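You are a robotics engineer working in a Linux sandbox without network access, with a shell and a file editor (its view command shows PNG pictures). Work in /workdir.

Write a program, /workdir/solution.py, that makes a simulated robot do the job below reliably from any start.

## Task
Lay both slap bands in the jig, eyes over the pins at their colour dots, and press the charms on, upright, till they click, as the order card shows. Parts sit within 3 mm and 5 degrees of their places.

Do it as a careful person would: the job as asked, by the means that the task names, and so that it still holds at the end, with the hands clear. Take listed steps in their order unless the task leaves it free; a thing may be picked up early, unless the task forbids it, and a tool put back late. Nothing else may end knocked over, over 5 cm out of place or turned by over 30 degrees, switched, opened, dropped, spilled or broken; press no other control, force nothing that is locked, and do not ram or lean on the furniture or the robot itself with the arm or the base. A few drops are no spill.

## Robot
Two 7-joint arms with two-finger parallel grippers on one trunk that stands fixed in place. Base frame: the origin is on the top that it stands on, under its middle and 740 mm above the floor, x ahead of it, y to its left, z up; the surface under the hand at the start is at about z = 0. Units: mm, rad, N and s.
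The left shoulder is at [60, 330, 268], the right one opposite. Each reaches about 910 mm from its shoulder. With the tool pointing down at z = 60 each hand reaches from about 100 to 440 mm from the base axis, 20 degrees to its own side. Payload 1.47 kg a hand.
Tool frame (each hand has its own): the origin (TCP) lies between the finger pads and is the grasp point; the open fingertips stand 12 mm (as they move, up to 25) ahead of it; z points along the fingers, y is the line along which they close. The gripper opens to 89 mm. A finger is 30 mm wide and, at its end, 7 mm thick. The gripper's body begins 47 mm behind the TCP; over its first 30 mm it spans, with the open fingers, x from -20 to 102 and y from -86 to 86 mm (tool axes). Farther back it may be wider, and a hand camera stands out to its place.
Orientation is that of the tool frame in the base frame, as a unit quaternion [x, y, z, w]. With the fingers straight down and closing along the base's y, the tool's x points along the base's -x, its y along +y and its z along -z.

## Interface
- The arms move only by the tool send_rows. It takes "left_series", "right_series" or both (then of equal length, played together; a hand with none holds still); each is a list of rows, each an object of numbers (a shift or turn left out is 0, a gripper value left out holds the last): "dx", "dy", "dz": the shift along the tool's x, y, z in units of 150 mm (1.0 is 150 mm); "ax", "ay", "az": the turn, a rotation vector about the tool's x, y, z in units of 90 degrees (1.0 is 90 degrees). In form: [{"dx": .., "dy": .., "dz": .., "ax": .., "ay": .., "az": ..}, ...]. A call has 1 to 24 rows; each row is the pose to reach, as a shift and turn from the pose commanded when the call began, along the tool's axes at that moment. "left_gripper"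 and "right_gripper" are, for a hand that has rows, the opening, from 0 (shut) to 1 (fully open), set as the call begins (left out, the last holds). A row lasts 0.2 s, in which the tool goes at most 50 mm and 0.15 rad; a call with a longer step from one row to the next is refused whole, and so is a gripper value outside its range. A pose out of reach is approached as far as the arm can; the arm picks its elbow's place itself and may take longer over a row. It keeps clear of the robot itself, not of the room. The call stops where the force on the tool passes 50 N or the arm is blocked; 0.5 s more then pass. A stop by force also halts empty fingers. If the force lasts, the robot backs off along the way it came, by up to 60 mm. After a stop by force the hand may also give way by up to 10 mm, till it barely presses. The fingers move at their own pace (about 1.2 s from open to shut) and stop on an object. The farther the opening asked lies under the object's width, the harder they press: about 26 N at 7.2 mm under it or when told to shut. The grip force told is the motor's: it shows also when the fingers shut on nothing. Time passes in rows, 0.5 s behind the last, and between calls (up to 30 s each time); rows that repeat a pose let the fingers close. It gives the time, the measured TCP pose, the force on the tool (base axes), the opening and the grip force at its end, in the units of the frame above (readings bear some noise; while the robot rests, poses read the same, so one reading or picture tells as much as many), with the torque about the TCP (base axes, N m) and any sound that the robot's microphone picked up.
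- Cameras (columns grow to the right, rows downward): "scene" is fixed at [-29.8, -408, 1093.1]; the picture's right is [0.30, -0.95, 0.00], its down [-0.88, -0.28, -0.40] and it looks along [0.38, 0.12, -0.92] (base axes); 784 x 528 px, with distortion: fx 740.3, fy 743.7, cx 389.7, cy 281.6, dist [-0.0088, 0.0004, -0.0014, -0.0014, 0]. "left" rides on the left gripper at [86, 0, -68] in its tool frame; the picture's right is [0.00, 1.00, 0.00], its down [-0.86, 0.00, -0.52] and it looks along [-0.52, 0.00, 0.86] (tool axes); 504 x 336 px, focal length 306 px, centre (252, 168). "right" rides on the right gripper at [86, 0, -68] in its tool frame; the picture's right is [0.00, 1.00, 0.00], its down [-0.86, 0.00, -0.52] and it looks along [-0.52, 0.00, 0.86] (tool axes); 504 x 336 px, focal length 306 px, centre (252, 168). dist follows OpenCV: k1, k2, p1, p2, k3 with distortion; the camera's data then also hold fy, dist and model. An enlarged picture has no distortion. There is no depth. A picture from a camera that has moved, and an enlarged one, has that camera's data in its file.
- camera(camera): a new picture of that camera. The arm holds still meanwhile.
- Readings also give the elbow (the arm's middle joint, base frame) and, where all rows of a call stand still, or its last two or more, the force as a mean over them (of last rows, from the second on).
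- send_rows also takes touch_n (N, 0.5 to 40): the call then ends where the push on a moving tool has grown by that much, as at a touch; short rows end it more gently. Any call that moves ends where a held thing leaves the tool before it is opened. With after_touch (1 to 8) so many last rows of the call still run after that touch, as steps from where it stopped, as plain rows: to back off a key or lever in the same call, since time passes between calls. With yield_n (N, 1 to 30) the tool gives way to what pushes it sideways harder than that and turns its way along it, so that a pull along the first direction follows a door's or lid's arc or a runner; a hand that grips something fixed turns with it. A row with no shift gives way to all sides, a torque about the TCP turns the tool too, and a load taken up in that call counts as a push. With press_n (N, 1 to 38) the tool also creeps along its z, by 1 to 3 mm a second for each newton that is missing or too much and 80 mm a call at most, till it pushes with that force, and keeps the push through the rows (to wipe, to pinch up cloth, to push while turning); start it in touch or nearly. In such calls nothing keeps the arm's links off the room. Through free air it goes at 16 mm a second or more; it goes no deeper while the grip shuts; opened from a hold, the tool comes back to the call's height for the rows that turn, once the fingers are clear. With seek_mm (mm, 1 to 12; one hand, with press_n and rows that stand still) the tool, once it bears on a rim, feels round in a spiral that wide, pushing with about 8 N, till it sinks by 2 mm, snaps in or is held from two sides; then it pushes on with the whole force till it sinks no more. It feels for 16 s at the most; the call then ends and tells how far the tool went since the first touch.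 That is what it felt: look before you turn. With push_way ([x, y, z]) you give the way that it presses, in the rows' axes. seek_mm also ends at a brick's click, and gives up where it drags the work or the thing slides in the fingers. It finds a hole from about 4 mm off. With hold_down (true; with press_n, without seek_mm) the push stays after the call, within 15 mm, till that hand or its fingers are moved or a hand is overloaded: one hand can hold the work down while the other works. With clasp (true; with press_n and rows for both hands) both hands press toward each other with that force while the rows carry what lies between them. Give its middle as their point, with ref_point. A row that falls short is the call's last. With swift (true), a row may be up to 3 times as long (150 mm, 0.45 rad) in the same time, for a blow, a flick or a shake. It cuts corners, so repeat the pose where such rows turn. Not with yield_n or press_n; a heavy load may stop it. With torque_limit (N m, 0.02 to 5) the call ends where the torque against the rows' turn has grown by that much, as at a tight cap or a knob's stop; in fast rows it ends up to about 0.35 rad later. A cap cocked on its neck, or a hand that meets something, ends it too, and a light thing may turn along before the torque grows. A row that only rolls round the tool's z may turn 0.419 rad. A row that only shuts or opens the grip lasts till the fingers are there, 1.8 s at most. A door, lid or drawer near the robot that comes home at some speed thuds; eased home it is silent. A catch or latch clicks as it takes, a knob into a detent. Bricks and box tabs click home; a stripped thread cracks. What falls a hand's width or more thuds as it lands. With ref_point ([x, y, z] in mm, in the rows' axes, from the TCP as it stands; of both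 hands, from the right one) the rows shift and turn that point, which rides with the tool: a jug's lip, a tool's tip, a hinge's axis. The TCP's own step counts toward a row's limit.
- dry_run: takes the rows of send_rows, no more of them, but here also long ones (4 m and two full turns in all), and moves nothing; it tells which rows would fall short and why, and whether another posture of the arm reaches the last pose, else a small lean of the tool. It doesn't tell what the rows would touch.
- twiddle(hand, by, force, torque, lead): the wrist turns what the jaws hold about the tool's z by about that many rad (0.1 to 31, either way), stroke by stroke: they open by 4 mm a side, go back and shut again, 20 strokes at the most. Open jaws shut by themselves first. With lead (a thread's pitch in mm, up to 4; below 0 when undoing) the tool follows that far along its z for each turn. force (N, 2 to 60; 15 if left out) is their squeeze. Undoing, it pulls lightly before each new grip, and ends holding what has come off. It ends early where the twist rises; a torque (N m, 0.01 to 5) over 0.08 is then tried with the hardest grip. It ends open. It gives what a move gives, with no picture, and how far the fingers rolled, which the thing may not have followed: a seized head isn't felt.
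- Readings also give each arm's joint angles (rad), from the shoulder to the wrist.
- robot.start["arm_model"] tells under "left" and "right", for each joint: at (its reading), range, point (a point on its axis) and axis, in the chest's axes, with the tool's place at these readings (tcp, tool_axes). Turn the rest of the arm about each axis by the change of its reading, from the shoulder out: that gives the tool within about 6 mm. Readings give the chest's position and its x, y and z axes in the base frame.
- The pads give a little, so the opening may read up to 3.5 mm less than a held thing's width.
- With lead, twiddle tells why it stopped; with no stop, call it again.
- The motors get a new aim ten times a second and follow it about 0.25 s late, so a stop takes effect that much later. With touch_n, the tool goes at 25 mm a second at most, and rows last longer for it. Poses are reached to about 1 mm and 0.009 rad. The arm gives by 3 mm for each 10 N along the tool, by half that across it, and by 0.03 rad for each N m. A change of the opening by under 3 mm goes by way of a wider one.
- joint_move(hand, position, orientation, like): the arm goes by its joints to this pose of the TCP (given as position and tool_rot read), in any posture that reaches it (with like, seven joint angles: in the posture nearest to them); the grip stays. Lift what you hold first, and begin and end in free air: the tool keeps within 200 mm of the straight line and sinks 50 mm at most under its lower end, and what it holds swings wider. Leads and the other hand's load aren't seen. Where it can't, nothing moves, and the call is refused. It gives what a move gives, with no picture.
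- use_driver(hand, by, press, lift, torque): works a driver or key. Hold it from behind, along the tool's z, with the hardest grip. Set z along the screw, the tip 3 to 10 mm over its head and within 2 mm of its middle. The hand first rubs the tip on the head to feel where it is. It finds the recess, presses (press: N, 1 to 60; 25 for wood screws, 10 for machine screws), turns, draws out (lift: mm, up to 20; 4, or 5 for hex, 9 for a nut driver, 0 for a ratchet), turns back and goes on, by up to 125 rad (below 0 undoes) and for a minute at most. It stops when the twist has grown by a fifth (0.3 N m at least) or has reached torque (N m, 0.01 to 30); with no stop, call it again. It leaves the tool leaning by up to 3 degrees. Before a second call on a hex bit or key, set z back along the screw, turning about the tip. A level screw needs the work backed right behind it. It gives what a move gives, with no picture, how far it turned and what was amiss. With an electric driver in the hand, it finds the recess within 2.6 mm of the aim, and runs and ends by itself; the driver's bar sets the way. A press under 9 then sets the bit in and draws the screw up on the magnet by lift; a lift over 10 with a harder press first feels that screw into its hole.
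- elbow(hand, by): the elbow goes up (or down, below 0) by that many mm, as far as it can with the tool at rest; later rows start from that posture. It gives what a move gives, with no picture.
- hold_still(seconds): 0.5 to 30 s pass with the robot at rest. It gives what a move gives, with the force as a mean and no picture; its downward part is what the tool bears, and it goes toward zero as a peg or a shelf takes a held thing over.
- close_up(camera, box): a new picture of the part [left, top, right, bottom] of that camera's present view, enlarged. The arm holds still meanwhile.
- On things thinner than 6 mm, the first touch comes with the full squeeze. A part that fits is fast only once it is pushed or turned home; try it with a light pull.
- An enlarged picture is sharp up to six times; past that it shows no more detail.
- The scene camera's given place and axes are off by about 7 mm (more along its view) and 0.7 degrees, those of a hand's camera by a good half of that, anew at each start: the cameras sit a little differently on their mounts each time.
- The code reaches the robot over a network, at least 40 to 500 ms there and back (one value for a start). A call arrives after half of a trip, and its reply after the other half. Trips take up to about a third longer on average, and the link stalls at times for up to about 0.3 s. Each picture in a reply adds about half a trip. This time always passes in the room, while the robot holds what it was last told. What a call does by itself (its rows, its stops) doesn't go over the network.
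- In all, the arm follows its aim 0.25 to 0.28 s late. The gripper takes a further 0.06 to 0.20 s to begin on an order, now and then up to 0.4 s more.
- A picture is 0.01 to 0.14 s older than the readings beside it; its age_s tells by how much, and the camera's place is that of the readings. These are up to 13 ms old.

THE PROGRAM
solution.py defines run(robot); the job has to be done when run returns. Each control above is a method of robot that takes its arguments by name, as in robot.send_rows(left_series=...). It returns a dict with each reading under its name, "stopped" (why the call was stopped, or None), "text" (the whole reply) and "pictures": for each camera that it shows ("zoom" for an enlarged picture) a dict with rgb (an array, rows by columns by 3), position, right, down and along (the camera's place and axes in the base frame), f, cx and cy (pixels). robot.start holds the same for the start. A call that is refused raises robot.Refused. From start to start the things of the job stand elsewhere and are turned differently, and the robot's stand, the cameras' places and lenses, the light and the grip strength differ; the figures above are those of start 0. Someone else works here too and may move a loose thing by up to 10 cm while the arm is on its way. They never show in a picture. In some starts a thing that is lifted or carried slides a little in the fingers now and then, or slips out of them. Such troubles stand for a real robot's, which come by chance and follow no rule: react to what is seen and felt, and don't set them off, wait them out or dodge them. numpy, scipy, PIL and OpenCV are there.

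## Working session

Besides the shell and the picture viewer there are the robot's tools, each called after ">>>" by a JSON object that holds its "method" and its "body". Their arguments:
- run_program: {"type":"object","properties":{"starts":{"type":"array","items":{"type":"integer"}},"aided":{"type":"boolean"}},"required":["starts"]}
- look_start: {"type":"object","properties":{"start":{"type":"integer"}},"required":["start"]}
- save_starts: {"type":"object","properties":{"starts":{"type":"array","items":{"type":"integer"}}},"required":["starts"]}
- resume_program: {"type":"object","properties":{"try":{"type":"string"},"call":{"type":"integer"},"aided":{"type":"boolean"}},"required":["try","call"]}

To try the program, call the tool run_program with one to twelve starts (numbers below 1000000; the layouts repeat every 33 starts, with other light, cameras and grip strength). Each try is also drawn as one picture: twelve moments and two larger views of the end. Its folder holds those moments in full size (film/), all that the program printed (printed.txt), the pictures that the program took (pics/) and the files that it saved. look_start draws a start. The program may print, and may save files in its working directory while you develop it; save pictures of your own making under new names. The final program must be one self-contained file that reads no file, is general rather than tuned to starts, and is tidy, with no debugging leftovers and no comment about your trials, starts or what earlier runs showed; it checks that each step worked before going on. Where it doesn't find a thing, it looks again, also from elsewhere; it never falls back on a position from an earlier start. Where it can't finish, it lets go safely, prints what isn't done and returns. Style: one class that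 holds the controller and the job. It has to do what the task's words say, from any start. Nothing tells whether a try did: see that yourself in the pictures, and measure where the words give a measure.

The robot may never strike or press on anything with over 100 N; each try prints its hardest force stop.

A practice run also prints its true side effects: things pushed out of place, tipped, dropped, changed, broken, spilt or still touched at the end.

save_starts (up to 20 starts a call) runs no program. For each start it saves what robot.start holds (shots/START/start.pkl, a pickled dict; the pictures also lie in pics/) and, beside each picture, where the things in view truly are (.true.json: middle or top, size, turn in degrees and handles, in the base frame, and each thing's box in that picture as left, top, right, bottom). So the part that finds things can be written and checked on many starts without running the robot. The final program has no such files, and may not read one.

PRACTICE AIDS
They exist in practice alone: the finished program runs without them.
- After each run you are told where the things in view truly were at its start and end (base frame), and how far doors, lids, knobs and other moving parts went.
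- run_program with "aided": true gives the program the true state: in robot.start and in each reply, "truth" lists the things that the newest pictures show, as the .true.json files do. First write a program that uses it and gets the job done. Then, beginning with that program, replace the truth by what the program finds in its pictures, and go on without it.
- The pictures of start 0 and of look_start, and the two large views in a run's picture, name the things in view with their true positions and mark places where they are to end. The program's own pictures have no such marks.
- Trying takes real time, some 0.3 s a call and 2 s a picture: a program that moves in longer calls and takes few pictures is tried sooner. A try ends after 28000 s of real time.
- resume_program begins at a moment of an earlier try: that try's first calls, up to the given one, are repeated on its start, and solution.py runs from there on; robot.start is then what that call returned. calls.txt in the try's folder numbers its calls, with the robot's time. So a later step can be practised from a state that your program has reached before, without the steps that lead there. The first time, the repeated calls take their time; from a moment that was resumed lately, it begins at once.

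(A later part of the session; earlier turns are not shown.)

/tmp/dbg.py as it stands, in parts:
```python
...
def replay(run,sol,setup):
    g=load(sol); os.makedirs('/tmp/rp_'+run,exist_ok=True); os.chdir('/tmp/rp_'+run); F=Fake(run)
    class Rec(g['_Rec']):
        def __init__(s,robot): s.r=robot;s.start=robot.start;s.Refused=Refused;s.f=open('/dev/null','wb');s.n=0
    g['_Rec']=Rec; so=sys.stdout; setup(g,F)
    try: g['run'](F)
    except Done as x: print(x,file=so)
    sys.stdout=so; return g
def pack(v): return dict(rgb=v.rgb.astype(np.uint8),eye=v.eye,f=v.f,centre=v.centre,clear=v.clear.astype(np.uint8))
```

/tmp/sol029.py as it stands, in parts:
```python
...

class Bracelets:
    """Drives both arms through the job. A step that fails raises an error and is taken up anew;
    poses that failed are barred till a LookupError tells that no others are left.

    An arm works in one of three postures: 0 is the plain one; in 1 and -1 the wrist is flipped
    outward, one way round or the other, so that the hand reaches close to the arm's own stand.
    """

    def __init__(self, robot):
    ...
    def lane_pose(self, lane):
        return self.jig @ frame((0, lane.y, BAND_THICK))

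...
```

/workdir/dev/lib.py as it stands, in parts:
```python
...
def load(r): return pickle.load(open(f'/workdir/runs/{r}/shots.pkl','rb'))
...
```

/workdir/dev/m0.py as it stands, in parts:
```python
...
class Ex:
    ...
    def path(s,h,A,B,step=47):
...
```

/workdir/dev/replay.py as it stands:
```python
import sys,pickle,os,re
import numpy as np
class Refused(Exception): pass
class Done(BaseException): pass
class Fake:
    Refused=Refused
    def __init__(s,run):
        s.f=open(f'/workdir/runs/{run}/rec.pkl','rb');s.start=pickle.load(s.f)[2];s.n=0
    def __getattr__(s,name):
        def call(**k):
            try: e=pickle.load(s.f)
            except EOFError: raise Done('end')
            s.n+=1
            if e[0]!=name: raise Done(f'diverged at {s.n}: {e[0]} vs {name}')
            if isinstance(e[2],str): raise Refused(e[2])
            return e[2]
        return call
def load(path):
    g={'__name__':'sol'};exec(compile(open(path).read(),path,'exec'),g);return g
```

View /workdir/v/a.png

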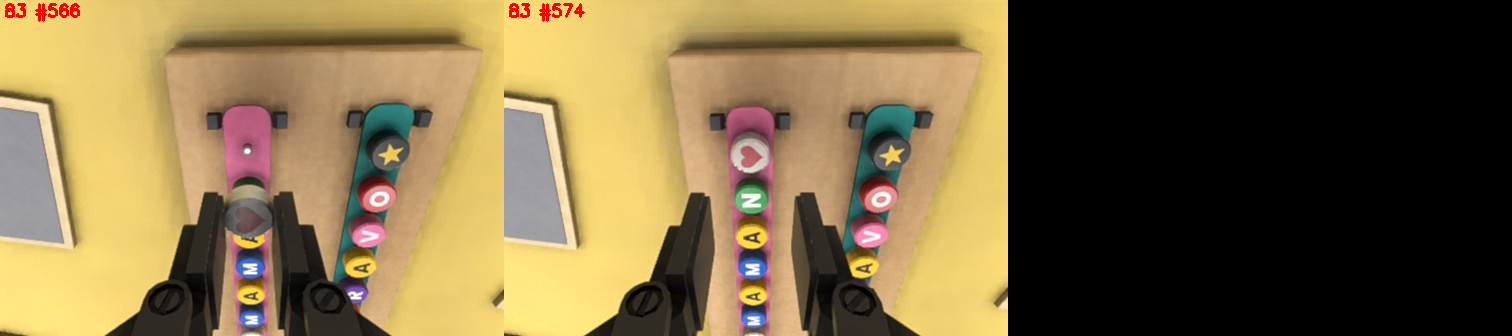

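```bash
cd /workdir && cat /tmp/dbg.py; grep -n "LAID_BAND\|^BAND\b\|^BAND =" -A4 src/a_head.py | head -60; sed -n 1,142p src/g_find.py | grep -n "def look\b" -A32
```

```text
import sys; sys.path.insert(0,'/workdir/dev')
from replay import *
def replay(run,sol,setup):
    g=load(sol); os.makedirs('/tmp/rp_'+run,exist_ok=True); os.chdir('/tmp/rp_'+run); F=Fake(run)
    class Rec(g['_Rec']):
        def __init__(s,robot): s.r=robot;s.start=robot.start;s.Refused=Refused;s.f=open('/dev/null','wb');s.n=0
    g['_Rec']=Rec; so=sys.stdout; setup(g,F)
    try: g['run'](F)
    except Done as x: print(x,file=so)
    sys.stdout=so; return g
def pack(v): return dict(rgb=v.rgb.astype(np.uint8),eye=v.eye,f=v.f,centre=v.centre,clear=v.clear.astype(np.uint8))
131:BAND = Thing(body=lattice(np.arange(-90, 107, 7), (-7, 7), [0]),
132-             parts=[outline(band_corners()), outline(ring(EYE_X, 0, -1.5, 3.0), hole=True)]
133-             + [stud_outline(x) for x in STUDS_X])
134:LAID_BAND = Thing(body=BAND.body, parts=[BAND.parts[0], stud_outline(EYE_X), *BAND.parts[2:]])
135-BAND_BACK = Thing(body=BAND.body, parts=BAND.parts[:2])
136-RIM = Thing(body=ring(0, 0, 0, 8.3),
137-            parts=[outline(np.vstack([ring(0, 0, z, r, np.arange(0, 360, 5))
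138-                                      for z, r in ((0, 9), (-1, 10), (-9.4, 10))]), crease=True),
```

```bash
cd /workdir && cat > /tmp/q1.py <<'E'
import sys,pickle; sys.path.insert(0,'/tmp')
from dbg import *
import numpy as np
out=[]
def setup(g,F):
    B=g['Bracelets']; ofit=g['fit']; olb=B.laid_band
    def lb(self,view,lane,hs=0.2):
        import inspect
        r=olb(self,view,lane,hs)
        out.append(dict(view=pack(view),guess=self.lane_pose(lane),colour=lane.colour,hs=hs,filled=[s.x for s in self.slots if s.charm and s.lane is lane],agree=r.agree,score=r.score,pose=r.pose,seen=r.seen))
        return r
    B.laid_band=lb
run=sys.argv[1]
g=replay(run,sys.argv[2],setup)
pickle.dump(out,open(f'/tmp/lb_{run}.pkl','wb'))
for o in out[-16:]: print(o['hs'],len(o['filled']),np.round(o['agree'][:2],2),o['seen'],round(o['score'],2))
E
time python3 /tmp/q1.py 029_start183 /tmp/sol029.py 2>&1 | tail -20; grep -n "def look\b" -A34 src/*.py | cut -d- -f2- | cut -c1-150
```

```text
Setback: the band is not seen in its place
Not done: charm 7 of band 1
real 42 sim 898.2

0.2 7 [0.25 0.  ] [114   0   0   0   0   0   0   0   0] 0.25
0.7 7 [0.98 0.5 ] [168  12   0   0   0   0   0   0   0] 0.74
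0.7 7 [0.99 0.58] [146  12   0   0   0   0   0   0   0] 0.79
0.7 7 [0.99 0.5 ] [169  12   0   0   0   0   0   0   0] 0.74
0.7 7 [0.99 0.67] [142  12   0   0   0   0   0   0   0] 0.83
0.7 7 [0.99 0.58] [149  12   0   0   0   0   0   0   0] 0.78
0.7 7 [0.99 0.67] [170  12   0   0   0   0   0   0   0] 0.83
0.2 7 [0.22 0.  ] [81  0  0  0  0  0  0  0  0] 0.22
0.7 7 [0.98 0.42] [168  12   0   0   0   0   0   0   0] 0.7
0.7 7 [0.99 0.5 ] [145  12   0   0   0   0   0   0   0] 0.75
0.2 7 [0.34 0.  ] [87  0  0  0  0  0  0  0  0] 0.34
0.7 7 [0.98 0.33] [165  12   0   0   0   0   0   0   0] 0.66
0.7 7 [0.99 0.67] [143  12   0   0   0   0   0   0   0] 0.83
0.2 7 [0.42 0.  ] [101   0   0   0   0   0   0   0   0] 0.42
0.7 7 [1.   0.33] [169  12   0   0   0   0   0   0   0] 0.67
0.7 7 [0.98 0.67] [140  12   0   0   0   0   0   0   0] 0.82
src/f_ctrl.py:313:    def look(self, point=None, zoom=1.0, hand=None):
314-        """A picture of a hand's camera, enlarged about a point, with the fingers left out."""
315-        hand = hand or self.hand
316-        box = np.r_[0, 0, PICTURE]
317-        if point is not None:
318-            whole = self.robot.start['pictures'][hand]
319-            seen = carry(inv(self.pose(hand) @ self.mount[hand] @ self.seat[hand]), point)
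320-            half = PICTURE / 2 / zoom
321-            middle = np.clip(seen[:2] / max(seen[2], 1) * whole['f'] + (whole['cx'], whole['cy']), half, PICTURE - half)
322-            box = np.round(np.r_[middle - half, middle + half])
323-        picture = self.robot.close_up(camera=hand, box=[int(edge) for edge in box])['pictures']['zoom']
324-        view = make_view(picture, self.place_camera(hand, picture), self.seat[hand])
325-        view.hand, view.tool = hand, view.told @ inv(self.mount[hand])
326-        margin = 1.0 if hand in self.calibrated else 5.0
327-        for side in (1, -1):
328-            hide(view, carry(view.tool, finger_corners(self.opening(hand), side)), margin)
329-        return view
330-
331-    def camera_at(self, hand, place, yaw, pitch):
332-        pose = tool((0, 0, 0), yaw, pitch)
333-        return frame(place - carry(pose, self.mount[hand][:3, 3])) @ pose
334-
335-    def aimed(self, hand, point, distance, yaw, pitch=0.0):
336-        """The tool pose that shows a point at this distance, above the fingers in the picture."""
337-        way = carry(tool((0, 0, 0), yaw, pitch), (-np.sin(rad(24)), 0, np.cos(rad(24))))
338-        return self.camera_at(hand, point - distance * way, yaw, pitch)
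339-
340-    def look_down_on(self, point, distance, yaw=0.0, period=rad(30), pitch=rad(15)):
341-        """Takes a picture of a point from above, if it can with this pitch and this yaw plus any number of periods."""
342-        stations = []
343-        for hand, turn, lean in product(SIDE, rad(np.arange(0, 360, 30)), rad([0, -15, -30])):
344-            goal = self.aimed(hand, point, distance, yaw + turn, pitch + lean)
345-            if self.within(hand, goal, OPEN):
346-                effort = 0.2 * abs(self.roll(hand, goal) - self.roll(hand, self.pose(hand))) + 0.8 * (hand != self.hand)
347-                stations.append((effort + 2 * abs(wrap(turn, period)) + 2 * abs(lean), hand, goal))
real	0m42.378s
user	0m41.585s
sys	0m0.889s
```

```bash
cd /workdir && cat > /tmp/q2.py <<'E'
import sys,pickle; sys.path.insert(0,'/tmp')
from dbg import *
import numpy as np, cv2
g=load(sys.argv[2] if len(sys.argv)>2 else '/tmp/sol029.py'); T=g['Thing']
out=pickle.load(open(f'/tmp/lb_{sys.argv[1]}.pkl','rb'))
def unpack(p):
    rgb=p['rgb'].astype(np.float32)
    return T(rgb=rgb,tint=g['tint'](cv2.GaussianBlur(rgb,(0,0),0.6)),eye=p['eye'],f=p['f'],centre=p['centre'],clear=p['clear'].astype(np.float32))
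ims=[]
for o in [o for o in out if o['agree'][0]<0.6][:2]:
    v=unpack(o['view'])
    for x in o['filled']: g['hide'](v,g['carry'](o['guess']@g['frame']((x,0,10)),g['CHARM_BODY']),1.0)
    px,_=g['project'](v,g['carry'](o['guess'],g['BAND'].body)); vis=g['visible'](v,px)
    print(v.rgb.shape,vis.sum(),np.round(np.median(g['sample'](v.tint,px[vis]),0),3),np.round(o['colour'],3))
    print(np.round(g['sample'](v.tint,px[vis]),2))
    im=cv2.resize((v.rgb*(0.5+0.5*v.clear[...,None])).astype(np.uint8)[...,::-1],None,fx=1.5,fy=1.5).copy()
    for p in px[vis]: cv2.circle(im,tuple(int(t) for t in (p+.5)*1.5),2,(0,255,0),-1)
    e=g['find_edges'](v,o['pose'],T(**vars(g['LAID_BAND']),colour=o['colour']),0.7)
    for p in e.found: cv2.circle(im,tuple(int(t) for t in (p+.5)*1.5),1,(255,0,0),-1)
    ims.append(im)
cv2.imwrite('/workdir/v/a.png',np.hstack(ims))
E
python3 /tmp/q2.py 029_start183
```

```text
(336, 504, 3) 2 [0.454 0.237 0.309 0.412] [0.388 0.275 0.337 0.457]
[[0.45 0.24 0.31 0.41]
 [0.45 0.24 0.31 0.41]]
(336, 504, 3) 2 [0.452 0.239 0.309 0.407] [0.388 0.275 0.337 0.457]
[[0.45 0.24 0.31 0.41]
 [0.45 0.24 0.31 0.41]]
```

View /workdir/v/a.png

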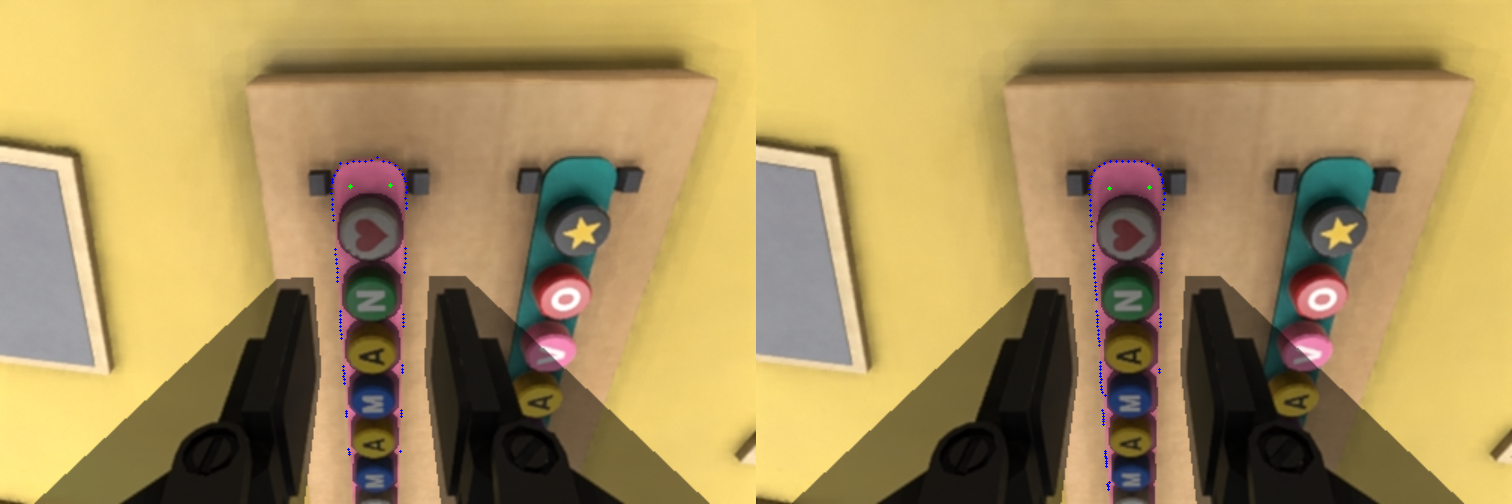

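```bash
cd /workdir && (for s in 165 166 167 169 173 175 176 178 188 194 197; do echo 029_start$s; done | xargs -P2 -I{} sh -c 'python3 /tmp/q1.py {} /tmp/sol029.py > /tmp/q1_{}.txt 2>&1'); ls /tmp/lb_*.pkl | wc -l; sed -n 105,140p src/a_head.py; grep -n "\.colour\|colour=" src/*.py | cut -c1-170
```

```text
20
    return np.vstack([lattice((-15, 15), (side * inner, side * (inner + thick)), [tip - back])
                      for back, thick in ((0, 7), (28, 15), (62, 34))])


# ---------------------------------------------------------------- shapes of the parts

def outline(points, hole=False, convex=True, weight=1.0, crease=False):
    """An outline where the thing's own colour ends or, for a crease, where the colour changes at all."""
    return Thing(points=np.asarray(points, float), sign=-1 if hole else 1, convex=convex, weight=weight, crease=crease)


def band_corners():
    quarter = np.arange(0, 91, 15)
    corners = ((1, 1, 8.5, 0), (-1, 1, 6.0, 90), (-1, -1, 6.0, 180), (1, -1, 8.5, 270))
    return np.vstack([ring(sx * (115 - r), sy * (BAND_WIDTH / 2 - r), z, r, a + quarter)
                      for sx, sy, r, a in corners for z in (-0.3, 0.3 - BAND_THICK)])


def stud_outline(x):
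    return outline(np.vstack([ring(x, 0, 3.6, 2.75), ring(x, 0, 5.0, 1.6)]), hole=True)


JIG = Thing(body=lattice(np.arange(-120, 121, 16), (-66, -8, 8, 66), [0]),
            parts=[outline(lattice((-139.7, 139.7), (-74.7, 74.7), (-0.5, -19.5)), weight=0.4)]
            + [outline(ring(*dot, 6.0), hole=True) for dot in DOTS]
            + [outline(guide + lattice((-3.9, 3.9), (-3.5, 3.5), (-2.5, 2.3)), hole=True) for guide in GUIDES])
BAND = Thing(body=lattice(np.arange(-90, 107, 7), (-7, 7), [0]),
             parts=[outline(band_corners()), outline(ring(EYE_X, 0, -1.5, 3.0), hole=True)]
             + [stud_outline(x) for x in STUDS_X])
LAID_BAND = Thing(body=BAND.body, parts=[BAND.parts[0], stud_outline(EYE_X), *BAND.parts[2:]])
BAND_BACK = Thing(body=BAND.body, parts=BAND.parts[:2])
RIM = Thing(body=ring(0, 0, 0, 8.3),
            parts=[outline(np.vstack([ring(0, 0, z, r, np.arange(0, 360, 5))
                                      for z, r in ((0, 9), (-1, 10), (-9.4, 10))]), crease=True),
                   outline(ring(0, 0, 0, 9, np.arange(0, 360, 5)), weight=0.5, crease=True)])
BLANK = Thing(body=RIM.body,
src/f_ctrl.py:56:        self.lanes = [Thing(y=y, colour=None, band=None, laid=False, done=False, failures=0) for y in LANES]
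src/g_find.py:59:                            lane.colour = colour_at([view], carry(found.pose, ring(*dot, 2.0)))
src/g_find.py:89:        middles = card_guesses(self.views, [lane.colour for lane in self.lanes])
src/g_find.py:105:        found = locate_card(view, [lane.colour for lane in self.lanes])
src/g_find.py:130:            guesses, self.leads = self.leads + band_guesses(self.views, lane.colour)[:2], []
src/g_find.py:135:                    band = locate_band(view, lane.colour)
src/g_find.py:138:                    guess = next(iter(band_guesses([view], lane.colour)), None)
src/g_find.py:149:        return fit(views, Thing(**vars(model), colour=lane.colour), guess, spread, reaches)
```

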